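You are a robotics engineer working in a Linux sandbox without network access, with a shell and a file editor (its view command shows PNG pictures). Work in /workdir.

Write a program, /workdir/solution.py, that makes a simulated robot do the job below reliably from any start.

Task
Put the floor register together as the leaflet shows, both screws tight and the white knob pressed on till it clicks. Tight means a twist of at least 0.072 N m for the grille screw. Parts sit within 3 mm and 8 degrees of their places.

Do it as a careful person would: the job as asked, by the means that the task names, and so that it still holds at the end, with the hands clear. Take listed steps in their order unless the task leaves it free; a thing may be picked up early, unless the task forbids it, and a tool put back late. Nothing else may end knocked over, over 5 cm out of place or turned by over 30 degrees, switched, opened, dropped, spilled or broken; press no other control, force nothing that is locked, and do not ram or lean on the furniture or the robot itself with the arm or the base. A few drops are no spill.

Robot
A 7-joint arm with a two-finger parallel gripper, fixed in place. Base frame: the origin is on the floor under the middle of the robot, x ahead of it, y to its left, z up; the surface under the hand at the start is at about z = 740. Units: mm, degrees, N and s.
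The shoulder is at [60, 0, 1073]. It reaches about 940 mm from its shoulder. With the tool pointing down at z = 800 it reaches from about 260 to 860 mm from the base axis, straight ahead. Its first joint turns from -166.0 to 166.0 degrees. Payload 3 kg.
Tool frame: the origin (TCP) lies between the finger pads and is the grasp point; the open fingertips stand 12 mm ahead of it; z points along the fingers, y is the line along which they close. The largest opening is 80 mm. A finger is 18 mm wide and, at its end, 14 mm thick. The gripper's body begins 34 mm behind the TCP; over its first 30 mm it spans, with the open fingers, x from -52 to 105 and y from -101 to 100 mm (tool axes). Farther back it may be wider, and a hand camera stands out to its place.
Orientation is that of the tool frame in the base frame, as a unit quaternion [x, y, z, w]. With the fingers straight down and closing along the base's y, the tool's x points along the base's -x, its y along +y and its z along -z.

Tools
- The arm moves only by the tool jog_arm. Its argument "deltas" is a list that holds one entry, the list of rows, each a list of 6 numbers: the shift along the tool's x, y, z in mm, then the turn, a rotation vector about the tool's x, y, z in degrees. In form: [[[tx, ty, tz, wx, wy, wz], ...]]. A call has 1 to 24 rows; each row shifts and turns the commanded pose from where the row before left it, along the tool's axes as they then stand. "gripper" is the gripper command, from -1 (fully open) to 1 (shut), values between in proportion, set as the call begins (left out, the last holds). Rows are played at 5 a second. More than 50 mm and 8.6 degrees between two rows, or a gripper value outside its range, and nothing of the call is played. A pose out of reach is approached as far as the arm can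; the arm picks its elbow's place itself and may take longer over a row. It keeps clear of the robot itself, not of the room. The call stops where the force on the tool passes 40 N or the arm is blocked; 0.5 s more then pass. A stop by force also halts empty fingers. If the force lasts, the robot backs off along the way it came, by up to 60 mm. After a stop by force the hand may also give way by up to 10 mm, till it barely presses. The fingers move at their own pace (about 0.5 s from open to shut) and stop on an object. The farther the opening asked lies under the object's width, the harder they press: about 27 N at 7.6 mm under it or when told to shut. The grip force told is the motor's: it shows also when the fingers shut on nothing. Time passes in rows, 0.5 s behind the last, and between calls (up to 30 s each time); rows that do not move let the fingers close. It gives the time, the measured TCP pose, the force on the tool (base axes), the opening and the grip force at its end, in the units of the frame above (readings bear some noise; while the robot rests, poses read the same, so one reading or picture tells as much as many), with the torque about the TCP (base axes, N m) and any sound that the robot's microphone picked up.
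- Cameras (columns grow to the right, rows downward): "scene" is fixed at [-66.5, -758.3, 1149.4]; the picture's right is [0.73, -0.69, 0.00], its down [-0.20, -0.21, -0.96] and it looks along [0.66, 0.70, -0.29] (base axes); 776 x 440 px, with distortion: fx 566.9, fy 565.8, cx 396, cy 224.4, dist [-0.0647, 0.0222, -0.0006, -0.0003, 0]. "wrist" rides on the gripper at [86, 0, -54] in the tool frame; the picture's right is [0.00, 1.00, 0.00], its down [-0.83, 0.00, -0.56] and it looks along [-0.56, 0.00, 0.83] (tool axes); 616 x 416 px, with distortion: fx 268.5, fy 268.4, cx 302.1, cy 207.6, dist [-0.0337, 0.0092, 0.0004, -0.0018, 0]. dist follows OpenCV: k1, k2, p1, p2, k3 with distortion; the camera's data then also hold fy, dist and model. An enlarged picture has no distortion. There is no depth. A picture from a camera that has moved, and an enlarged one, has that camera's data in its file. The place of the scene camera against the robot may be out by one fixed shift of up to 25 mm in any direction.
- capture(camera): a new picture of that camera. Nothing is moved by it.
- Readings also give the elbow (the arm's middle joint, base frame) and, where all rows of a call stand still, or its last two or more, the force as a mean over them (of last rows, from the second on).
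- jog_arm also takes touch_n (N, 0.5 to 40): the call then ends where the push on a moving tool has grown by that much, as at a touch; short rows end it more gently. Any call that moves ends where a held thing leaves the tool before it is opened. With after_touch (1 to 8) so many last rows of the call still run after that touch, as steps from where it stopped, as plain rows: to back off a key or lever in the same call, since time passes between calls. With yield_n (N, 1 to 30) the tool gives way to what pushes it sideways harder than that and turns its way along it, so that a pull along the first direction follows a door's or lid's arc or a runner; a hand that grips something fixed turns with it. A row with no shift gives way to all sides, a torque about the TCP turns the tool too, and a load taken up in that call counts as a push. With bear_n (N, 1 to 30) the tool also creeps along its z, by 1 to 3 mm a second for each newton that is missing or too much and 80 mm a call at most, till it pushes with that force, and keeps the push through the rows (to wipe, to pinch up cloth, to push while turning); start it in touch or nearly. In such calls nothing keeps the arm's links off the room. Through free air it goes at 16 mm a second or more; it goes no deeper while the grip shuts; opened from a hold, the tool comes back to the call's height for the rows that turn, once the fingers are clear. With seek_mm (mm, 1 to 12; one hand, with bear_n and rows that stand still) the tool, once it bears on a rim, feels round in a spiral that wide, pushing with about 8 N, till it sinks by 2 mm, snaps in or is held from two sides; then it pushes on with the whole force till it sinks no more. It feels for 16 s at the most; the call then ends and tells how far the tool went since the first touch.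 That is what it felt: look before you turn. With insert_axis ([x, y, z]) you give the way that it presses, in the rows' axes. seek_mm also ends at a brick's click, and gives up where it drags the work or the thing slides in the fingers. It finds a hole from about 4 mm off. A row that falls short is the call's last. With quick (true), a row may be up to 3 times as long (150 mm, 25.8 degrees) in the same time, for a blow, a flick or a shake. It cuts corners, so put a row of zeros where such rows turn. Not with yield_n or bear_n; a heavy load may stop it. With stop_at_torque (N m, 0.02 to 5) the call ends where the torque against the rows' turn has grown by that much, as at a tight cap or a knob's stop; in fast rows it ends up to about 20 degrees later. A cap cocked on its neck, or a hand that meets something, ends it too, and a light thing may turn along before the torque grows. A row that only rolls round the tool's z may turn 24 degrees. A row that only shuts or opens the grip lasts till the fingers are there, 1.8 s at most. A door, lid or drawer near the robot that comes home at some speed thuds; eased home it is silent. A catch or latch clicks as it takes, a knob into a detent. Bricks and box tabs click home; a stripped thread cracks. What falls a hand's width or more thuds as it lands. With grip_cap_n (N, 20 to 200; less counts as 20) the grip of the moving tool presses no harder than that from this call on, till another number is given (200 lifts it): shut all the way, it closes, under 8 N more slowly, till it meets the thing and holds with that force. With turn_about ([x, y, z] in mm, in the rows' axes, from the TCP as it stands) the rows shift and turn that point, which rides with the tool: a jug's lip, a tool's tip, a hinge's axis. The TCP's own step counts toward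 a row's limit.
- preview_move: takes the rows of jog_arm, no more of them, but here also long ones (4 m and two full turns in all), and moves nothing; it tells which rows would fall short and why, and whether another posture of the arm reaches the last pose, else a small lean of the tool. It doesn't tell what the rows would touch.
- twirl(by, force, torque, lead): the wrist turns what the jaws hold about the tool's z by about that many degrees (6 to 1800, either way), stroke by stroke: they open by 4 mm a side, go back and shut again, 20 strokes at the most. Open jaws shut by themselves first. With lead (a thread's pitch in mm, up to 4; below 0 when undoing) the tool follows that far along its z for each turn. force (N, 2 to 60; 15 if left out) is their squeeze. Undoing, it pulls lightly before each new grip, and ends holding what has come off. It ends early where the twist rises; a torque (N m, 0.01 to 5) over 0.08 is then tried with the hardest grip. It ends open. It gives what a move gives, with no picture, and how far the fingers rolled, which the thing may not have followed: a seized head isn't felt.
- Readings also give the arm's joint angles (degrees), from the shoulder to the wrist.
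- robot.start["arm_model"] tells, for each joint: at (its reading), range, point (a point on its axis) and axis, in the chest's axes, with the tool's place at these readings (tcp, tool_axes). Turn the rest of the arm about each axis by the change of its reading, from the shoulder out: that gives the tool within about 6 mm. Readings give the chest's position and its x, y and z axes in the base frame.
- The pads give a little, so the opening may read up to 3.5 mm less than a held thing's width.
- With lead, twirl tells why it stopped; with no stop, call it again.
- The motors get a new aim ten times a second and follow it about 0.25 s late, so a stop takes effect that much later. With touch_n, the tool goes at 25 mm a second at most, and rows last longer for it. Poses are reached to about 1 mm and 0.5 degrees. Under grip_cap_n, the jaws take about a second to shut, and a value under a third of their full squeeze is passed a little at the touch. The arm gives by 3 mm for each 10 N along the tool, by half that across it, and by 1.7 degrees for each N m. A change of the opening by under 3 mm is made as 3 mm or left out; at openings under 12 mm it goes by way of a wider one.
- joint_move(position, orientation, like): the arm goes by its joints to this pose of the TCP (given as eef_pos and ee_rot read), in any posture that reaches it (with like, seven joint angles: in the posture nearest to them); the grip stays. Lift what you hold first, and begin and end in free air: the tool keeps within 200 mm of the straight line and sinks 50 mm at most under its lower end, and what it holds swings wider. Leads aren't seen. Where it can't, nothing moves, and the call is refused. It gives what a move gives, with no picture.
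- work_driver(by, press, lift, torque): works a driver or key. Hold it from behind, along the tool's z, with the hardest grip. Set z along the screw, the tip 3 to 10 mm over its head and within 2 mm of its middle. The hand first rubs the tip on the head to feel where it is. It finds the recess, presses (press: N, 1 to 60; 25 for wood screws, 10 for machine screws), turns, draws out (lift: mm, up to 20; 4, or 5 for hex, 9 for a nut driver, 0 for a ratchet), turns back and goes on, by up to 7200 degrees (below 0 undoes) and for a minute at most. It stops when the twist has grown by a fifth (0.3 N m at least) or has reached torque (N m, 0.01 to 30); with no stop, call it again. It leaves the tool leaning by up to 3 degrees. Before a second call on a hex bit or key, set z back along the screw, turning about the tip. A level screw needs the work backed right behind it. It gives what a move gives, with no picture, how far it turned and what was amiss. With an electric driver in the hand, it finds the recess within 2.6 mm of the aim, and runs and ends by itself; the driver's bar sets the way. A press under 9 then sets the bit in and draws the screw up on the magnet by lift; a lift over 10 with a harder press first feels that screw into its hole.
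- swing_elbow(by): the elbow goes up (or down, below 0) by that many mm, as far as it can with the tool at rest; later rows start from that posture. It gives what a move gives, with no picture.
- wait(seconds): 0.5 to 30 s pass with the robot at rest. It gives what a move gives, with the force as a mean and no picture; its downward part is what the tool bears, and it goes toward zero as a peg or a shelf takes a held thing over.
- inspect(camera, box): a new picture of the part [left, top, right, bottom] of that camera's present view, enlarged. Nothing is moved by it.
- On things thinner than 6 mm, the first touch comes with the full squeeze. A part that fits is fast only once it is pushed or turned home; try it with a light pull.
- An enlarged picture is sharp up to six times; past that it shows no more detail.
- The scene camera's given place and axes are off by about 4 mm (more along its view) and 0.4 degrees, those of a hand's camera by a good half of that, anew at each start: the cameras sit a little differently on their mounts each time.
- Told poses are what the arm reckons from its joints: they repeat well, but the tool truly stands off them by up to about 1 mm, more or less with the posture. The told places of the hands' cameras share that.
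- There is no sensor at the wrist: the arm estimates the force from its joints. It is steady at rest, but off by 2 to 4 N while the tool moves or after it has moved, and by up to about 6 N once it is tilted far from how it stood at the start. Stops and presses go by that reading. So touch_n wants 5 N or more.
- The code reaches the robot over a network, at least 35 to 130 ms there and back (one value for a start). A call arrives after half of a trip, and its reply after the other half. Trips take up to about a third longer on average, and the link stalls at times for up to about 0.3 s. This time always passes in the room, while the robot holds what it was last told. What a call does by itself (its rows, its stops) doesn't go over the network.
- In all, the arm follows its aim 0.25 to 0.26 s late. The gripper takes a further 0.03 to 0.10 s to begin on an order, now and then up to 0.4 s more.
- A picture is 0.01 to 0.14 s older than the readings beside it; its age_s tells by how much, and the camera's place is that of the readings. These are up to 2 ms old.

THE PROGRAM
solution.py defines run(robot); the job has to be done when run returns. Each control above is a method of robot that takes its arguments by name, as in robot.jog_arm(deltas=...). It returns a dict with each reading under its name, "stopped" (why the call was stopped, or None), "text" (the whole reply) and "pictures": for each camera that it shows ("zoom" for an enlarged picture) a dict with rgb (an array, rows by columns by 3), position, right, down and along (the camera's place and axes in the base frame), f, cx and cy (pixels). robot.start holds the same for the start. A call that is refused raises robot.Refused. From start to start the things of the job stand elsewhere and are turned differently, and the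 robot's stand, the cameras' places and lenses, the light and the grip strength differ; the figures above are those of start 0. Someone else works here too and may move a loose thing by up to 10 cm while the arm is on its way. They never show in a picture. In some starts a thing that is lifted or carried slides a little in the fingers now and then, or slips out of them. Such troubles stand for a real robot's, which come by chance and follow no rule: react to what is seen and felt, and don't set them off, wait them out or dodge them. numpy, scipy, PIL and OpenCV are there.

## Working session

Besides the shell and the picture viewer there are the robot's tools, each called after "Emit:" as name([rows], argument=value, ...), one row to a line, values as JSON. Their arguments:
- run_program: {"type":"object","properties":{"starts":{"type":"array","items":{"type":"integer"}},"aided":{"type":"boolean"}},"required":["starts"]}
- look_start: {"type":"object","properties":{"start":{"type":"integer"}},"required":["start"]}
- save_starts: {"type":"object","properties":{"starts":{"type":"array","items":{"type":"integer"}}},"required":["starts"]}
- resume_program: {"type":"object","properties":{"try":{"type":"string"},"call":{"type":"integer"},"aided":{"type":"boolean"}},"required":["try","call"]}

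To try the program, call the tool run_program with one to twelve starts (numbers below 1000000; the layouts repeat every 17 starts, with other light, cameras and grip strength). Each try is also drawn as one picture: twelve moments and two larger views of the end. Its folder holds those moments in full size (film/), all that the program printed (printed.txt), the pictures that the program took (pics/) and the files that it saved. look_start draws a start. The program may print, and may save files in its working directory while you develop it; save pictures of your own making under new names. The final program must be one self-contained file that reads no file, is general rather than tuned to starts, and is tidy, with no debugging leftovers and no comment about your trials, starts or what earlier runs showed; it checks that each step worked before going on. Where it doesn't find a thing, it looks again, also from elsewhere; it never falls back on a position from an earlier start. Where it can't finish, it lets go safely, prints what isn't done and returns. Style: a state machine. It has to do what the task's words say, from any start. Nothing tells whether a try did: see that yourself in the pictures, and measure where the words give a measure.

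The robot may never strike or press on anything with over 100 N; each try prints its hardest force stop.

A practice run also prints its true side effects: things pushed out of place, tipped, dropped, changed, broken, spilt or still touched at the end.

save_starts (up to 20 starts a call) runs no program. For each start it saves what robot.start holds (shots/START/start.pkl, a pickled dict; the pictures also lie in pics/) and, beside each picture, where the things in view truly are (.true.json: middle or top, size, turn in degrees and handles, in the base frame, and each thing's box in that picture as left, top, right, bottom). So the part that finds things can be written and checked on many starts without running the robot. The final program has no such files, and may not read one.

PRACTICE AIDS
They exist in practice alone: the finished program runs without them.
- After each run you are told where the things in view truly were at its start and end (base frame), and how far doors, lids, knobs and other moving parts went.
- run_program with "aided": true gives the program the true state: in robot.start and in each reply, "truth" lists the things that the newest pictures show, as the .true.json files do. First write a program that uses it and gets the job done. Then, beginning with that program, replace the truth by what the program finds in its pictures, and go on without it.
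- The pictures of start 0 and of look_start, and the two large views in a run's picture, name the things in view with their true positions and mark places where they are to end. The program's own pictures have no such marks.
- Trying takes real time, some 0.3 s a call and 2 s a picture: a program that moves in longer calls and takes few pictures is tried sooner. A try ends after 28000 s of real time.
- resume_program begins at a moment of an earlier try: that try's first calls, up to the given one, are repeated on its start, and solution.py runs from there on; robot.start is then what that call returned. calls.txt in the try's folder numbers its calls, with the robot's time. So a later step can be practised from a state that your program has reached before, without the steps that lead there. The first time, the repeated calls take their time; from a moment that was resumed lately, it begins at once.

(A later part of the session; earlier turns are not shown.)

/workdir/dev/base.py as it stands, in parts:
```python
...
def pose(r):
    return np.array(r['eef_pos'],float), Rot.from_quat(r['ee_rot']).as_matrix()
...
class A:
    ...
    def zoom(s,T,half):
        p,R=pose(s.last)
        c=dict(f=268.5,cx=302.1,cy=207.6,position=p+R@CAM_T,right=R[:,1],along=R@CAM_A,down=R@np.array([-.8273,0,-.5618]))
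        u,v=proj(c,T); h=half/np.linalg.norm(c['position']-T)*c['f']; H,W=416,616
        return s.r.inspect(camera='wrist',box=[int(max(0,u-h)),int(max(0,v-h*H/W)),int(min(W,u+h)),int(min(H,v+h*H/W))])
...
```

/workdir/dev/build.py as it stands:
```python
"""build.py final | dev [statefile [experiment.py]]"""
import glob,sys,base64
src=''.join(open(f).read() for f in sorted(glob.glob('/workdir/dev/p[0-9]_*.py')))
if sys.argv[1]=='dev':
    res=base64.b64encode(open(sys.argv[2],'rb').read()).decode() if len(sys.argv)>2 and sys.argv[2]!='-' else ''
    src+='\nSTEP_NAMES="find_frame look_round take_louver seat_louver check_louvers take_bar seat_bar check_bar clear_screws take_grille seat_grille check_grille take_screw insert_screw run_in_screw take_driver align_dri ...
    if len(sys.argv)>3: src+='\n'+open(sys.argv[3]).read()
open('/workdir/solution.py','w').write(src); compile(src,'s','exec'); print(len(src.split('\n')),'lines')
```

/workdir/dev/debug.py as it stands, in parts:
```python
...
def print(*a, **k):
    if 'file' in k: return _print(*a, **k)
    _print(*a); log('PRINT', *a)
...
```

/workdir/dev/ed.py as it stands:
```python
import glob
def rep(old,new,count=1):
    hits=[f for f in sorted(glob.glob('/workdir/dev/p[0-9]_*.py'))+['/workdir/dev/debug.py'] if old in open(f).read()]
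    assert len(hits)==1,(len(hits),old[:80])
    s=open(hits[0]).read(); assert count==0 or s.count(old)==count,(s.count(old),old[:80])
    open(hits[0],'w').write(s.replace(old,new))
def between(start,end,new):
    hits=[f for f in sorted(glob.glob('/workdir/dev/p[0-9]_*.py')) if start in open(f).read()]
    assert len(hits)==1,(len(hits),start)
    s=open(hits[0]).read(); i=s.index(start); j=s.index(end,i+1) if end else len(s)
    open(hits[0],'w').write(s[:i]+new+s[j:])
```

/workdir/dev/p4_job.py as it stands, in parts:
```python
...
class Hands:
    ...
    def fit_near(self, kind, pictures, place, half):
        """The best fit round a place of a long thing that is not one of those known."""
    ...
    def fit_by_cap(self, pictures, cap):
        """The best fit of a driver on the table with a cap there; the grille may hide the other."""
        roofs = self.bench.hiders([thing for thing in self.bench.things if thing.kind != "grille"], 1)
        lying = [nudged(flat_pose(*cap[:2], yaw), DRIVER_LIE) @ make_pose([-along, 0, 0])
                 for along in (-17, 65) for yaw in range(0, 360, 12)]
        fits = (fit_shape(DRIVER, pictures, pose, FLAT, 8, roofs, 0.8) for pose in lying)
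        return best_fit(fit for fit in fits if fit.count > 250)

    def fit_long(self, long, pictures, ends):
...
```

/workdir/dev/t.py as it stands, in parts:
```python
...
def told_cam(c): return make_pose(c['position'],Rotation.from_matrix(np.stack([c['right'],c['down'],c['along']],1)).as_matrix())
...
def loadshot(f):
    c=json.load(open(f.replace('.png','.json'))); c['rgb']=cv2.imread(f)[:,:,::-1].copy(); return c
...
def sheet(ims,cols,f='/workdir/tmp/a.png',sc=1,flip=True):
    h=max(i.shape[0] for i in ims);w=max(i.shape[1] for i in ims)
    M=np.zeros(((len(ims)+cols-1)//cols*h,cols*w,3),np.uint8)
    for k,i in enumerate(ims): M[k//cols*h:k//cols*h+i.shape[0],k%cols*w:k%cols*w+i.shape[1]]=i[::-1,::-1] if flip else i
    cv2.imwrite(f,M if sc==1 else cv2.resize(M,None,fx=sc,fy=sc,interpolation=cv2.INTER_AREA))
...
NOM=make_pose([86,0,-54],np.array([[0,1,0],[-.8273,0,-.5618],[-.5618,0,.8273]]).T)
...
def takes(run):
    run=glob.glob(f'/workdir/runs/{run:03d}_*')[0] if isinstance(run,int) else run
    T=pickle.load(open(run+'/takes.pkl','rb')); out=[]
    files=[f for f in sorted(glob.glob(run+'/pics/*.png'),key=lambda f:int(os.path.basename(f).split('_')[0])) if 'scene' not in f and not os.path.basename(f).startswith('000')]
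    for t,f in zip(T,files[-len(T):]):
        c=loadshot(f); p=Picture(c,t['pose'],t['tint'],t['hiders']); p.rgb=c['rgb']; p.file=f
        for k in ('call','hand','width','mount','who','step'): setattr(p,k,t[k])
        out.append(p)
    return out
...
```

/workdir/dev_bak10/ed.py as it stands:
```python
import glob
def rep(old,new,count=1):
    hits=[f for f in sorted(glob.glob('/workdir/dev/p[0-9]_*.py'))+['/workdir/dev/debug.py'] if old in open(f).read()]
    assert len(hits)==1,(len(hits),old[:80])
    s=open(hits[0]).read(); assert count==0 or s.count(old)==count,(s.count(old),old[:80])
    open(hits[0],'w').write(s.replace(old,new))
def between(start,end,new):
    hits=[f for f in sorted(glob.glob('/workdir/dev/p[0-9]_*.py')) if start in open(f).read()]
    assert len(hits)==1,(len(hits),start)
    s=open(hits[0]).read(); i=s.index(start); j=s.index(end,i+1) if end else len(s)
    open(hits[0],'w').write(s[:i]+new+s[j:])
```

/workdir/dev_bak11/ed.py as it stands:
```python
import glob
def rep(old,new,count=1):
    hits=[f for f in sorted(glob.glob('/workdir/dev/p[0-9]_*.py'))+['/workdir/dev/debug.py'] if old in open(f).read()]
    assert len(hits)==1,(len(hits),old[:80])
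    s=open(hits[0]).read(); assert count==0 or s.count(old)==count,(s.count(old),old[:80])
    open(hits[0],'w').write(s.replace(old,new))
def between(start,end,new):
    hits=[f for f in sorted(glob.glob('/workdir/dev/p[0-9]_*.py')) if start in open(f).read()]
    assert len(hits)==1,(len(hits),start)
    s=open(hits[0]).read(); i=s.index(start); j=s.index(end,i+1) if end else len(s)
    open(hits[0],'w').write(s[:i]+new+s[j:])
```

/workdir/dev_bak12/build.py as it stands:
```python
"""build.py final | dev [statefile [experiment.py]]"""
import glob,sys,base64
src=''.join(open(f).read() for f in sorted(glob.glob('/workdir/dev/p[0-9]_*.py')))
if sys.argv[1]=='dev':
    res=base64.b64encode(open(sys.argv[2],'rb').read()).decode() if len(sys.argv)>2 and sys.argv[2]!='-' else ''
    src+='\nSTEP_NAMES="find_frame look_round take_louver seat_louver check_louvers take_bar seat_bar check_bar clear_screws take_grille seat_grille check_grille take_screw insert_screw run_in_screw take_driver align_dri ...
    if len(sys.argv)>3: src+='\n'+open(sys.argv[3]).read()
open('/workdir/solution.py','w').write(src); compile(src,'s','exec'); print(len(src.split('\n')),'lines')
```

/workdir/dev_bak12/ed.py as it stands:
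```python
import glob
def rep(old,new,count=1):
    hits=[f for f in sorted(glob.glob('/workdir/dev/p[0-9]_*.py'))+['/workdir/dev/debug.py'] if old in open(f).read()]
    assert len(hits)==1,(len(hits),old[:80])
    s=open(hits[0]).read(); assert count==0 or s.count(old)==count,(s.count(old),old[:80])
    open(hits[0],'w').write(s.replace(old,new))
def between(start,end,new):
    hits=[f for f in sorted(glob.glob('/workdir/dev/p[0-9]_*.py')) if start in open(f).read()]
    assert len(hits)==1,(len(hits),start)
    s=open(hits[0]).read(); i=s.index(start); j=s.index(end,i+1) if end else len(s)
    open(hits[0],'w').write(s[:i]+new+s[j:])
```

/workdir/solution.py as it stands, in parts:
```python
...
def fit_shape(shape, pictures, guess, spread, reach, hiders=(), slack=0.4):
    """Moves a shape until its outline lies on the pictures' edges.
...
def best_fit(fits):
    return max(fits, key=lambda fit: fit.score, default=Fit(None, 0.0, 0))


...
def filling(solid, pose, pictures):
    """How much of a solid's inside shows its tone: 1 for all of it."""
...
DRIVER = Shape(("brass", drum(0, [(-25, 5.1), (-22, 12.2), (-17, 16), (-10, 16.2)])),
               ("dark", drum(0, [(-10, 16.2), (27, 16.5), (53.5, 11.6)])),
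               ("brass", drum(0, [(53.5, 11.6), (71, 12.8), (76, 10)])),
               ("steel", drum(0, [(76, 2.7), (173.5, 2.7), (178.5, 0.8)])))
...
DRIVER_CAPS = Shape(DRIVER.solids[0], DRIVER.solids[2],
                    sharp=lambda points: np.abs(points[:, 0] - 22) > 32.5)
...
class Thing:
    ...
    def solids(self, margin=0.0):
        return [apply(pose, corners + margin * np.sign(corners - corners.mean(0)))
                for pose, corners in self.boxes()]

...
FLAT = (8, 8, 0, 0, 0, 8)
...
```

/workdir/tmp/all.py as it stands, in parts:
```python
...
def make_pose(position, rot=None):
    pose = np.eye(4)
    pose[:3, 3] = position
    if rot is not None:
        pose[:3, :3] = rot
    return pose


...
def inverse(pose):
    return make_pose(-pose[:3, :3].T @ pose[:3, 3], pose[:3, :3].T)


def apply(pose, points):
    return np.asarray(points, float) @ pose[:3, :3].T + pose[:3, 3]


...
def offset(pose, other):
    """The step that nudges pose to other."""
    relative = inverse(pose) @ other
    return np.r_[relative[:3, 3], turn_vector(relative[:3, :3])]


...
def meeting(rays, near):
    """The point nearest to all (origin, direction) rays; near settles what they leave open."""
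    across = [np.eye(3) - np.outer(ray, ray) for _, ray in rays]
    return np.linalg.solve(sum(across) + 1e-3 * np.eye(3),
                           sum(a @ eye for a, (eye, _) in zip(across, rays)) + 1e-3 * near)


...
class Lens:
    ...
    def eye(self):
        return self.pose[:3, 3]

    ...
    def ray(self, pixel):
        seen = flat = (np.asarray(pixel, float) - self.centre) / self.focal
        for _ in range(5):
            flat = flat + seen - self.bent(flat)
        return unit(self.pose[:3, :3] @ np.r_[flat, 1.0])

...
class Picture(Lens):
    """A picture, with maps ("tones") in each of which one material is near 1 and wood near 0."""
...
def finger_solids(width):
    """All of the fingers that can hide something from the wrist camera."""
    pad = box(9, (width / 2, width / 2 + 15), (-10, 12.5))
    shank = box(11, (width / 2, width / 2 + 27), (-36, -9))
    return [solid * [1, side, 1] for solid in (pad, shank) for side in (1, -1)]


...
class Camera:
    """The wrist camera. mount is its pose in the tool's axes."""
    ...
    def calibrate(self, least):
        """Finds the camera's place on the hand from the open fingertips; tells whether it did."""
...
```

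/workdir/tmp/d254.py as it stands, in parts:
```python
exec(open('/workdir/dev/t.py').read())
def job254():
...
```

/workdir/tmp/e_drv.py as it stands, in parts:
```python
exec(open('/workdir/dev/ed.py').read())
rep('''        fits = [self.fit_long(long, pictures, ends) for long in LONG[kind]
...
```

View /workdir/tmp/a.png

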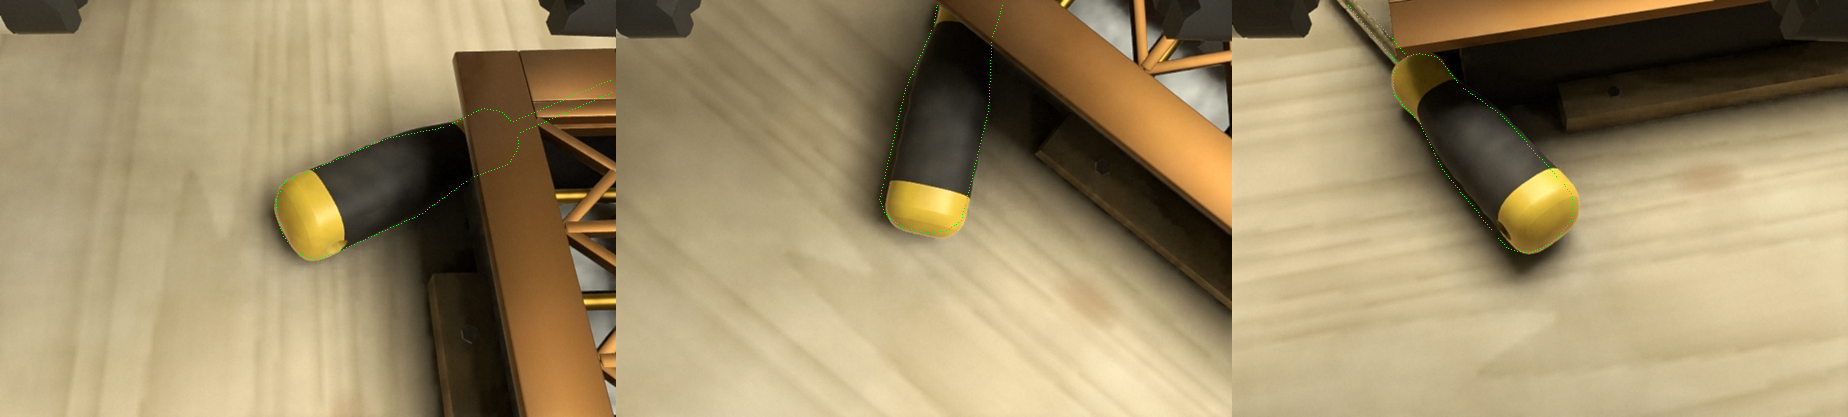

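```bash
cd /workdir && cat > tmp/fin.py <<'EOF'
"""pictures of a final-build run, with calibration redone offline"""
def final_cam(d):
    fs=sorted(glob.glob(d+'/pics/*zoom.png'),key=lambda f:int(os.path.basename(f).split('_')[0]))
    w=loadshot(sorted(glob.glob(d+'/pics/*wrist.png'))[0]); 
    hand0=make_pose([0,0,0],np.eye(3))
    class A: width=80.0; pose=np.eye(4)
    cam=Camera.__new__(Camera); cam.arm=A; cam.mount=NOM.copy(); cam.roll=np.eye(3); cam.tint=(0,0)
    cam.take=lambda pts: Picture(loadshot(fs[0]),np.eye(4))
    print('calibrated',cam.calibrate(0.6),offset(NOM,cam.mount)); return cam
def final_pics(d,cam,tint,*ns,w=80):
    P=[]
    for k in ns:
        f=[f for f in glob.glob(f'{d}/pics/*{k}_*.png') if int(os.path.basename(f).split('_')[0])==k][0]; c=loadshot(f); t=told_cam(c); hand=t@inverse(NOM)
        p=Picture(c,make_pose(apply(hand,cam.mount[:3,3]),t[:3,:3]@cam.roll),tint,[apply(hand,q) for q in finger_solids(w)]); p.rgb=c['rgb']; p.hand=hand; P.append(p)
    return P
EOF
cat > tmp/d254b.py <<'EOF'
__name__='x'
exec(open('/workdir/tmp/d254.py').read()); exec(open('/workdir/tmp/fin.py').read())
job=job254(); B=inverse(job.bench.pose); d='runs/075_start254'; cam=final_cam(d)
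fs=sorted(int(os.path.basename(f).split('_')[0]) for f in glob.glob('runs/075_start254/pics/*zoom.png')); fs=[f for f in fs if 800<=f<1970]
i=0
while i<len(fs)-2:
    ns=fs[i:i+3]; P=final_pics(d,cam,job.camera.tint,*ns); mid=meeting([(p.eye,p.ray(p.size/2)) for p in P],np.array([400,0,750.]))
    miss=max(np.linalg.norm(np.cross(mid-p.eye,p.ray(p.size/2))) for p in P)
    if miss>12: i+=1; continue
    i+=3
    if np.linalg.norm(P[1].eye-mid)>250: continue
    t=time.time(); f=job.fit_near('driver',P,mid,110); print(ns,apply(B,mid).round(),round(f.score,2),f.count,f.pose is not None and (apply(B,f.pose[:3,3]).round(),(B@f.pose)[:3,0]),round(time.time()-t,1))
EOF
python3 tmp/d254b.py
```

```text
calibrated True [ 1.3   0.68  1.97  0.    0.   -0.24]
[866, 870, 874] [-138. -121.   27.] 0.37 513 (array([-145., -107.,   16.]), array([-0.48,  0.88, -0.03])) 7.6
[903, 909, 915] [-571.  -81.   19.] 0.0 0 False 0.1
[931, 935, 939] [  4. -67.  18.] 0.19 264 (array([-23., -60.,  16.]), array([ 0.95,  0.3 , -0.03])) 7.0
[943, 947, 951] [ 44. -73.  28.] 0.28 306 (array([-39., -65.,  14.]), array([ 0.99, -0.11,  0.06])) 7.2
[955, 959, 963] [-129. -120.   25.] 0.38 492 (array([-145., -107.,   16.]), array([-0.42,  0.91, -0.03])) 7.8
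[1057, 1061, 1065] [-136. -120.   26.] 0.39 493 (array([-145., -107.,   16.]), array([-0.42,  0.91, -0.03])) 7.9
[1069, 1073, 1077] [-46. -69.  38.] 0.21 960 (array([-100.,  -74.,   18.]), array([ 1.  ,  0.02, -0.03])) 7.6
[1093, 1097, 1101] [-137. -121.   26.] 0.38 490 (array([-145., -107.,   16.]), array([-0.42,  0.91, -0.03])) 7.7
[1118, 1122, 1126] [-88. -94.  20.] 0.35 455 (array([-145., -107.,   16.]), array([-0.5 ,  0.87, -0.03])) 7.3
[1130, 1134, 1138] [-38. -62.  12.] 0.39 380 (array([-17., -58.,  16.]), array([ 1.  ,  0.03, -0.03])) 7.0
[1142, 1146, 1150] [-128. -120.   27.] 0.37 488 (array([-146., -107.,   16.]), array([-0.42,  0.91, -0.03])) 7.4
[1317, 1322, 1326] [-136. -120.   25.] 0.37 496 (array([-145., -107.,   16.]), array([-0.42,  0.91, -0.03])) 7.4
[1330, 1334, 1338] [-39. -69.  35.] 0.21 292 (array([-18., -61.,  16.]), array([ 0.98,  0.22, -0.03])) 7.8
[1354, 1358, 1362] [-137. -121.   26.] 0.39 493 (array([-145., -107.,   16.]), array([-0.42,  0.91, -0.03])) 7.9
[1366, 1370, 1374] [-175.  -60.   19.] 0.5 246 (array([-143., -107.,   17.]), array([-0.46,  0.89, -0.08])) 0.7
[1390, 1394, 1398] [-24. -67.  19.] 0.29 317 (array([-35., -61.,  14.]), array([-0.99, -0.16, -0.  ])) 7.6
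[1402, 1406, 1410] [-128. -121.   25.] 0.4 491 (array([-145., -108.,   16.]), array([-0.42,  0.91, -0.03])) 7.7
[1441, 1445, 1449] [-52. -69.  33.] 0.43 302 (array([-91., -61.,  15.]), array([ 1.  , -0.04,  0.02])) 7.4
[1453, 1457, 1461] [-135. -120.   26.] 0.39 499 (array([-145., -108.,   16.]), array([-0.42,  0.91, -0.03])) 7.6
[1477, 1481, 1485] [-40. -68.  19.] 0.21 270 (array([-20., -61.,  16.]), array([ 0.95,  0.31, -0.03])) 7.2
[1489, 1493, 1497] [-127. -121.   24.] 0.4 484 (array([-145., -108.,   16.]), array([-0.42,  0.91, -0.03])) 7.2
[1514, 1518, 1522] [-137. -122.   27.] 0.36 514 (array([-145., -107.,   16.]), array([-0.48,  0.88, -0.03])) 7.1
[1587, 1593, 1600] [-572.  -83.   19.] 0.0 0 False 0.1
[1700, 1704, 1708] [-136. -121.   26.] 0.38 496 (array([-145., -108.,   16.]), array([-0.42,  0.91, -0.03])) 7.3
[1712, 1716, 1720] [-45. -70.  36.] 0.23 956 (array([-101.,  -74.,   18.]), array([ 1.  ,  0.01, -0.03])) 7.5
[1736, 1740, 1744] [-137. -122.   26.] 0.39 495 (array([-145., -108.,   16.]), array([-0.42,  0.91, -0.03])) 7.8
[1748, 1752, 1756] [-174.  -61.   19.] 0.24 481 (array([-152.,  -89.,   16.]), array([ 0.47, -0.88, -0.03])) 7.6
[1772, 1776, 1780] [-42. -68.  19.] 0.34 363 (array([-28., -59.,  16.]), array([ 1.  ,  0.04, -0.03])) 7.5
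[1784, 1788, 1792] [-128. -121.   25.] 0.42 316 (array([-88., -81.,  17.]), array([-0.79, -0.61,  0.04])) 7.4
[1833, 1839, 1845] [-571.  -80.   18.] 0.0 0 False 0.1
[1958, 1962, 1967] [-175.  -68.   44.] 0.59 265 (array([-143., -107.,   17.]), array([-0.45,  0.89, -0.04])) 0.7
```

```bash
cd /workdir && cmp solution.py tmp/final_075.py && echo "solution.py is the build of run 075"; cat > tmp/e_drv2.py <<'EOF'
exec(open('/workdir/dev/ed.py').read())
rep('''        fits = (fit_shape(DRIVER, pictures, pose, FLAT, 8, roofs, 0.8) for pose in lying)
        return best_fit(fit for fit in fits if fit.count > 250)
''','''        lying.sort(key=lambda pose: -filling(DRIVER.solids[1], pose, pictures))
        whole = best_fit(fit_shape(DRIVER, pictures, pose, FLAT, 8, roofs, 0.8) for pose in lying[:16])
        caps = fit_shape(DRIVER_CAPS, pictures, whole.pose, (2, 2, 2, 0, 1, 1), 3, roofs, 0.8)
        shown = max(filling(solid, caps.pose, pictures) for solid in DRIVER_CAPS.solids)
        return caps._replace(score=caps.score * shown * (caps.count > 80))
''')
EOF
python3 tmp/e_drv2.py; sed -i 's/f=job.fit_near(.driver.,P,mid,110); print(ns/f=best_fit(job.fit_by_cap(P,e.mean(0)) for e in job.spines(LONG["driver"][0],P,mid,110)[:1]); print(ns/' tmp/d254b.py; python3 tmp/d254b.py
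```

```text
solution.py is the build of run 075
calibrated True [ 1.3   0.68  1.97  0.    0.   -0.24]
[866, 870, 874] [-138. -121.   27.] 0.69 170 (array([-144., -107.,   18.]), array([-0.44,  0.9 , -0.04])) 2.1
[903, 909, 915] [-571.  -81.   19.] 0.0 0 False 0.1
[931, 935, 939] [  4. -67.  18.] 0.29 114 (array([-23., -60.,  15.]), array([ 0.95,  0.3 , -0.03])) 2.1
[943, 947, 951] [ 44. -73.  28.] 0.0 69 (array([-28., -58.,  17.]), array([-1.  ,  0.05, -0.03])) 2.1
[955, 959, 963] [-129. -120.   25.] 0.74 166 (array([-144., -107.,   19.]), array([-0.43,  0.9 , -0.04])) 2.0
[1057, 1061, 1065] [-136. -120.   26.] 0.68 168 (array([-144., -107.,   18.]), array([-0.43,  0.9 , -0.04])) 2.0
[1069, 1073, 1077] [-46. -69.  38.] 0.14 292 (array([-100.,  -74.,   18.]), array([ 1.  ,  0.02, -0.03])) 2.0
[1093, 1097, 1101] [-137. -121.   26.] 0.72 168 (array([-144., -107.,   18.]), array([-0.43,  0.9 , -0.03])) 2.0
[1118, 1122, 1126] [-88. -94.  20.] 0.61 171 (array([-144., -107.,   19.]), array([-0.49,  0.87, -0.03])) 2.0
[1130, 1134, 1138] [-38. -62.  12.] 0.14 153 (array([-17., -59.,  15.]), array([ 1.  ,  0.02, -0.03])) 2.0
[1142, 1146, 1150] [-128. -120.   27.] 0.66 165 (array([-144., -107.,   19.]), array([-0.43,  0.9 , -0.04])) 1.9
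[1317, 1322, 1326] [-136. -120.   25.] 0.64 173 (array([-144., -107.,   18.]), array([-0.43,  0.9 , -0.04])) 1.9
[1330, 1334, 1338] [-39. -69.  35.] 0.23 135 (array([-18., -61.,  16.]), array([ 0.98,  0.22, -0.03])) 1.9
[1354, 1358, 1362] [-137. -121.   26.] 0.7 170 (array([-144., -107.,   18.]), array([-0.43,  0.9 , -0.03])) 1.9
[1366, 1370, 1374] [-175.  -60.   19.] 0.01 216 (array([-157.,  -70.,   18.]), array([-0.45,  0.89, -0.03])) 2.1
[1390, 1394, 1398] [-24. -67.  19.] 0.11 165 (array([-31., -59.,  16.]), array([ 1.  , -0.  , -0.03])) 2.1
[1402, 1406, 1410] [-128. -121.   25.] 0.66 169 (array([-144., -107.,   18.]), array([-0.43,  0.9 , -0.04])) 2.0
[1441, 1445, 1449] [-52. -69.  33.] 0.19 134 (array([-32., -59.,  15.]), array([ 1.  ,  0.01, -0.03])) 2.0
[1453, 1457, 1461] [-135. -120.   26.] 0.68 168 (array([-144., -107.,   18.]), array([-0.43,  0.9 , -0.04])) 1.9
[1477, 1481, 1485] [-40. -68.  19.] 0.29 111 (array([-52., -58.,  16.]), array([-0.84,  0.54, -0.03])) 2.0
[1489, 1493, 1497] [-127. -121.   24.] 0.67 167 (array([-144., -107.,   18.]), array([-0.43,  0.9 , -0.04])) 1.9
[1514, 1518, 1522] [-137. -122.   27.] 0.65 171 (array([-144., -107.,   19.]), array([-0.44,  0.9 , -0.05])) 1.9
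[1587, 1593, 1600] [-572.  -83.   19.] 0.0 0 False 0.1
[1700, 1704, 1708] [-136. -121.   26.] 0.66 169 (array([-144., -107.,   18.]), array([-0.43,  0.9 , -0.04])) 1.9
[1712, 1716, 1720] [-45. -70.  36.] 0.16 287 (array([-101.,  -74.,   18.]), array([ 1.  ,  0.01, -0.03])) 2.0
[1736, 1740, 1744] [-137. -122.   26.] 0.58 170 (array([-144., -108.,   17.]), array([-0.42,  0.91, -0.03])) 2.0
[1748, 1752, 1756] [-174.  -61.   19.] 0.01 215 (array([-158.,  -69.,   17.]), array([-0.46,  0.89, -0.03])) 2.1
[1772, 1776, 1780] [-42. -68.  19.] 0.14 145 (array([-29., -59.,  16.]), array([ 1.  ,  0.02, -0.03])) 2.1
[1784, 1788, 1792] [-128. -121.   25.] 0.07 155 (array([-95., -71.,  15.]), array([ 0.88,  0.48, -0.03])) 1.9
[1833, 1839, 1845] [-571.  -80.   18.] 0.0 0 False 0.1
[1958, 1962, 1967] [-175.  -68.   44.] 0.01 231 (array([-159.,  -76.,   16.]), array([-0.47,  0.88, -0.03])) 1.9
```

```bash
cd /workdir && grep -n "work_driver\|twirl" runs/075_start256/calls.txt | tr '\n' ';'; cat > tmp/v256.py <<'EOF'
exec(open('/workdir/dev/t.py').read())
d='runs/075_start256'
fs=sorted(glob.glob(d+'/pics/*.png'),key=lambda f:int(os.path.basename(f).split('_')[0]))
fs=[f for f in fs if 'scene' not in f][-30:-10]
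ims=[]
for f in fs:
    im=cv2.imread(f)[::-1,::-1].copy(); im=cv2.resize(im,(360,243)); cv2.putText(im,os.path.basename(f)[:4],(5,20),0,.7,(0,0,255),2); ims.append(im)
sheet(ims,5,flip=False)
EOF
python3 tmp/v256.py
```

```text
366:366 638.7 s twirl;367:367 683.9 s twirl;450:450 873.0 s twirl;451:451 918.3 s twirl;492:492 1034.3 s work_driver;581:581 1237.1 s work_driver;
```

View /workdir/tmp/a.png

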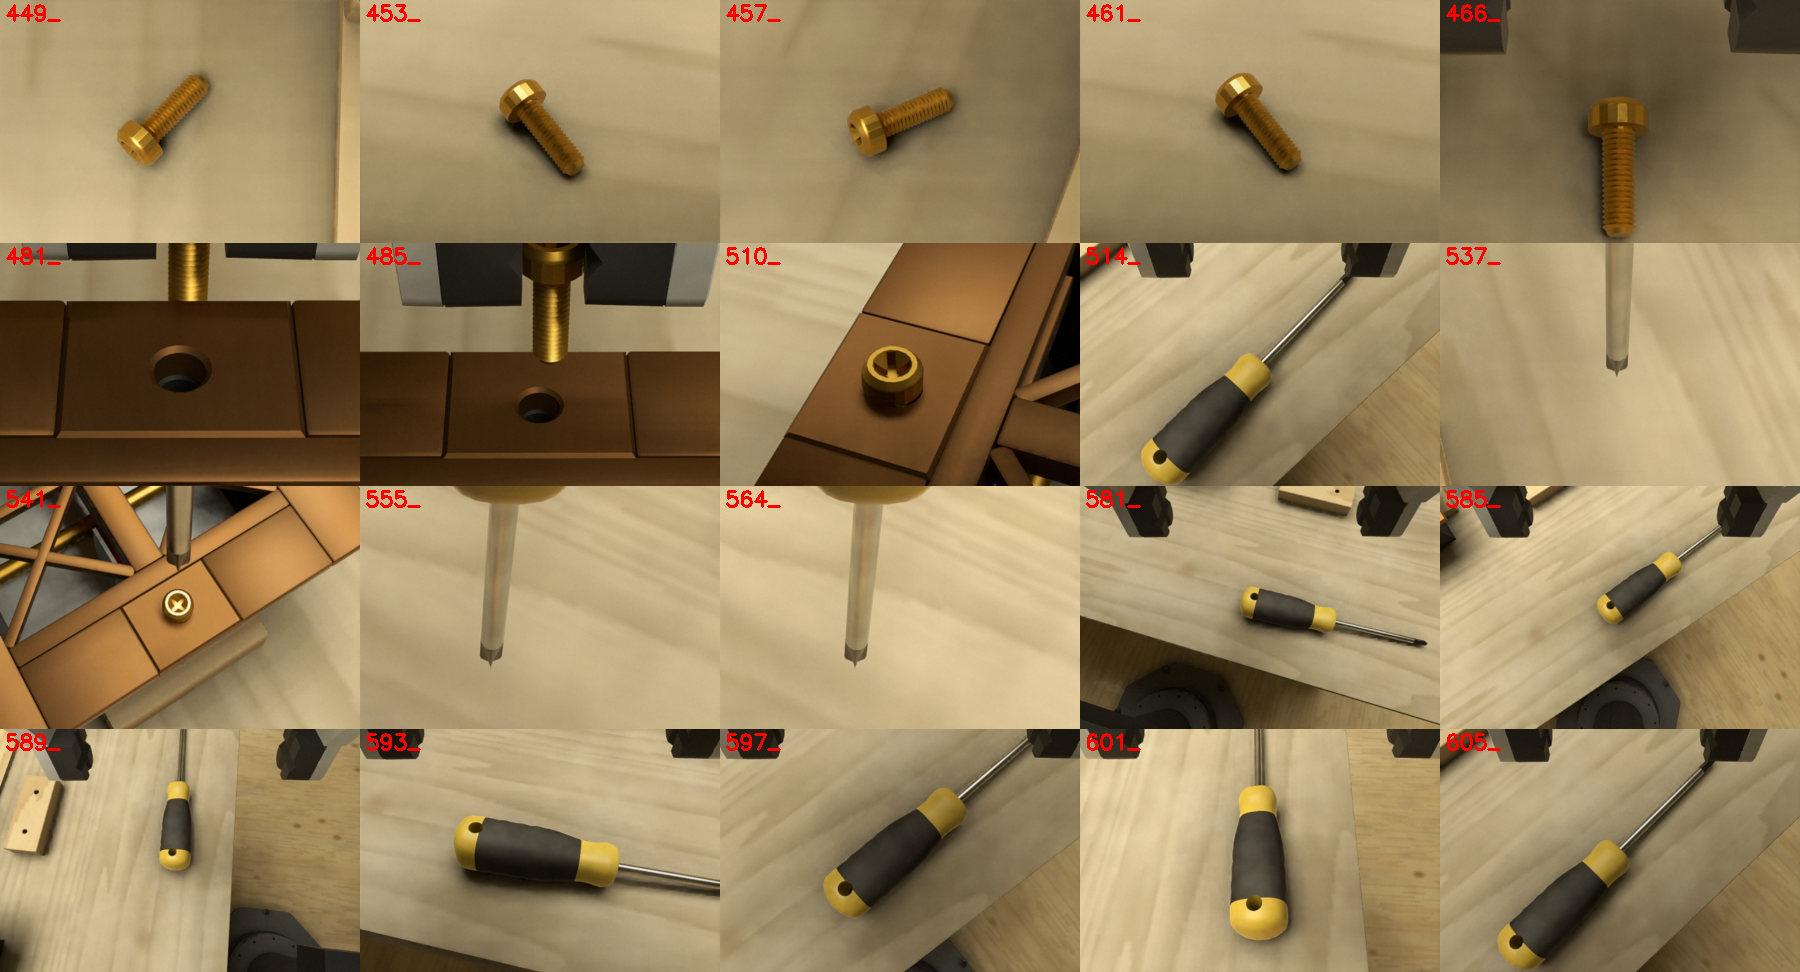

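```bash
cd /workdir && python3 dev/lint.py | grep -v "unused local"; cp -r dev dev_bak13; python3 dev/build.py dev && grep -n "^INJECT" dev/debug.py
```

```text
used once: []
unknown attrs: {'TONES'}
long lines 0 of 2788
2955 lines
7:INJECT = {}; WILD = 0
```

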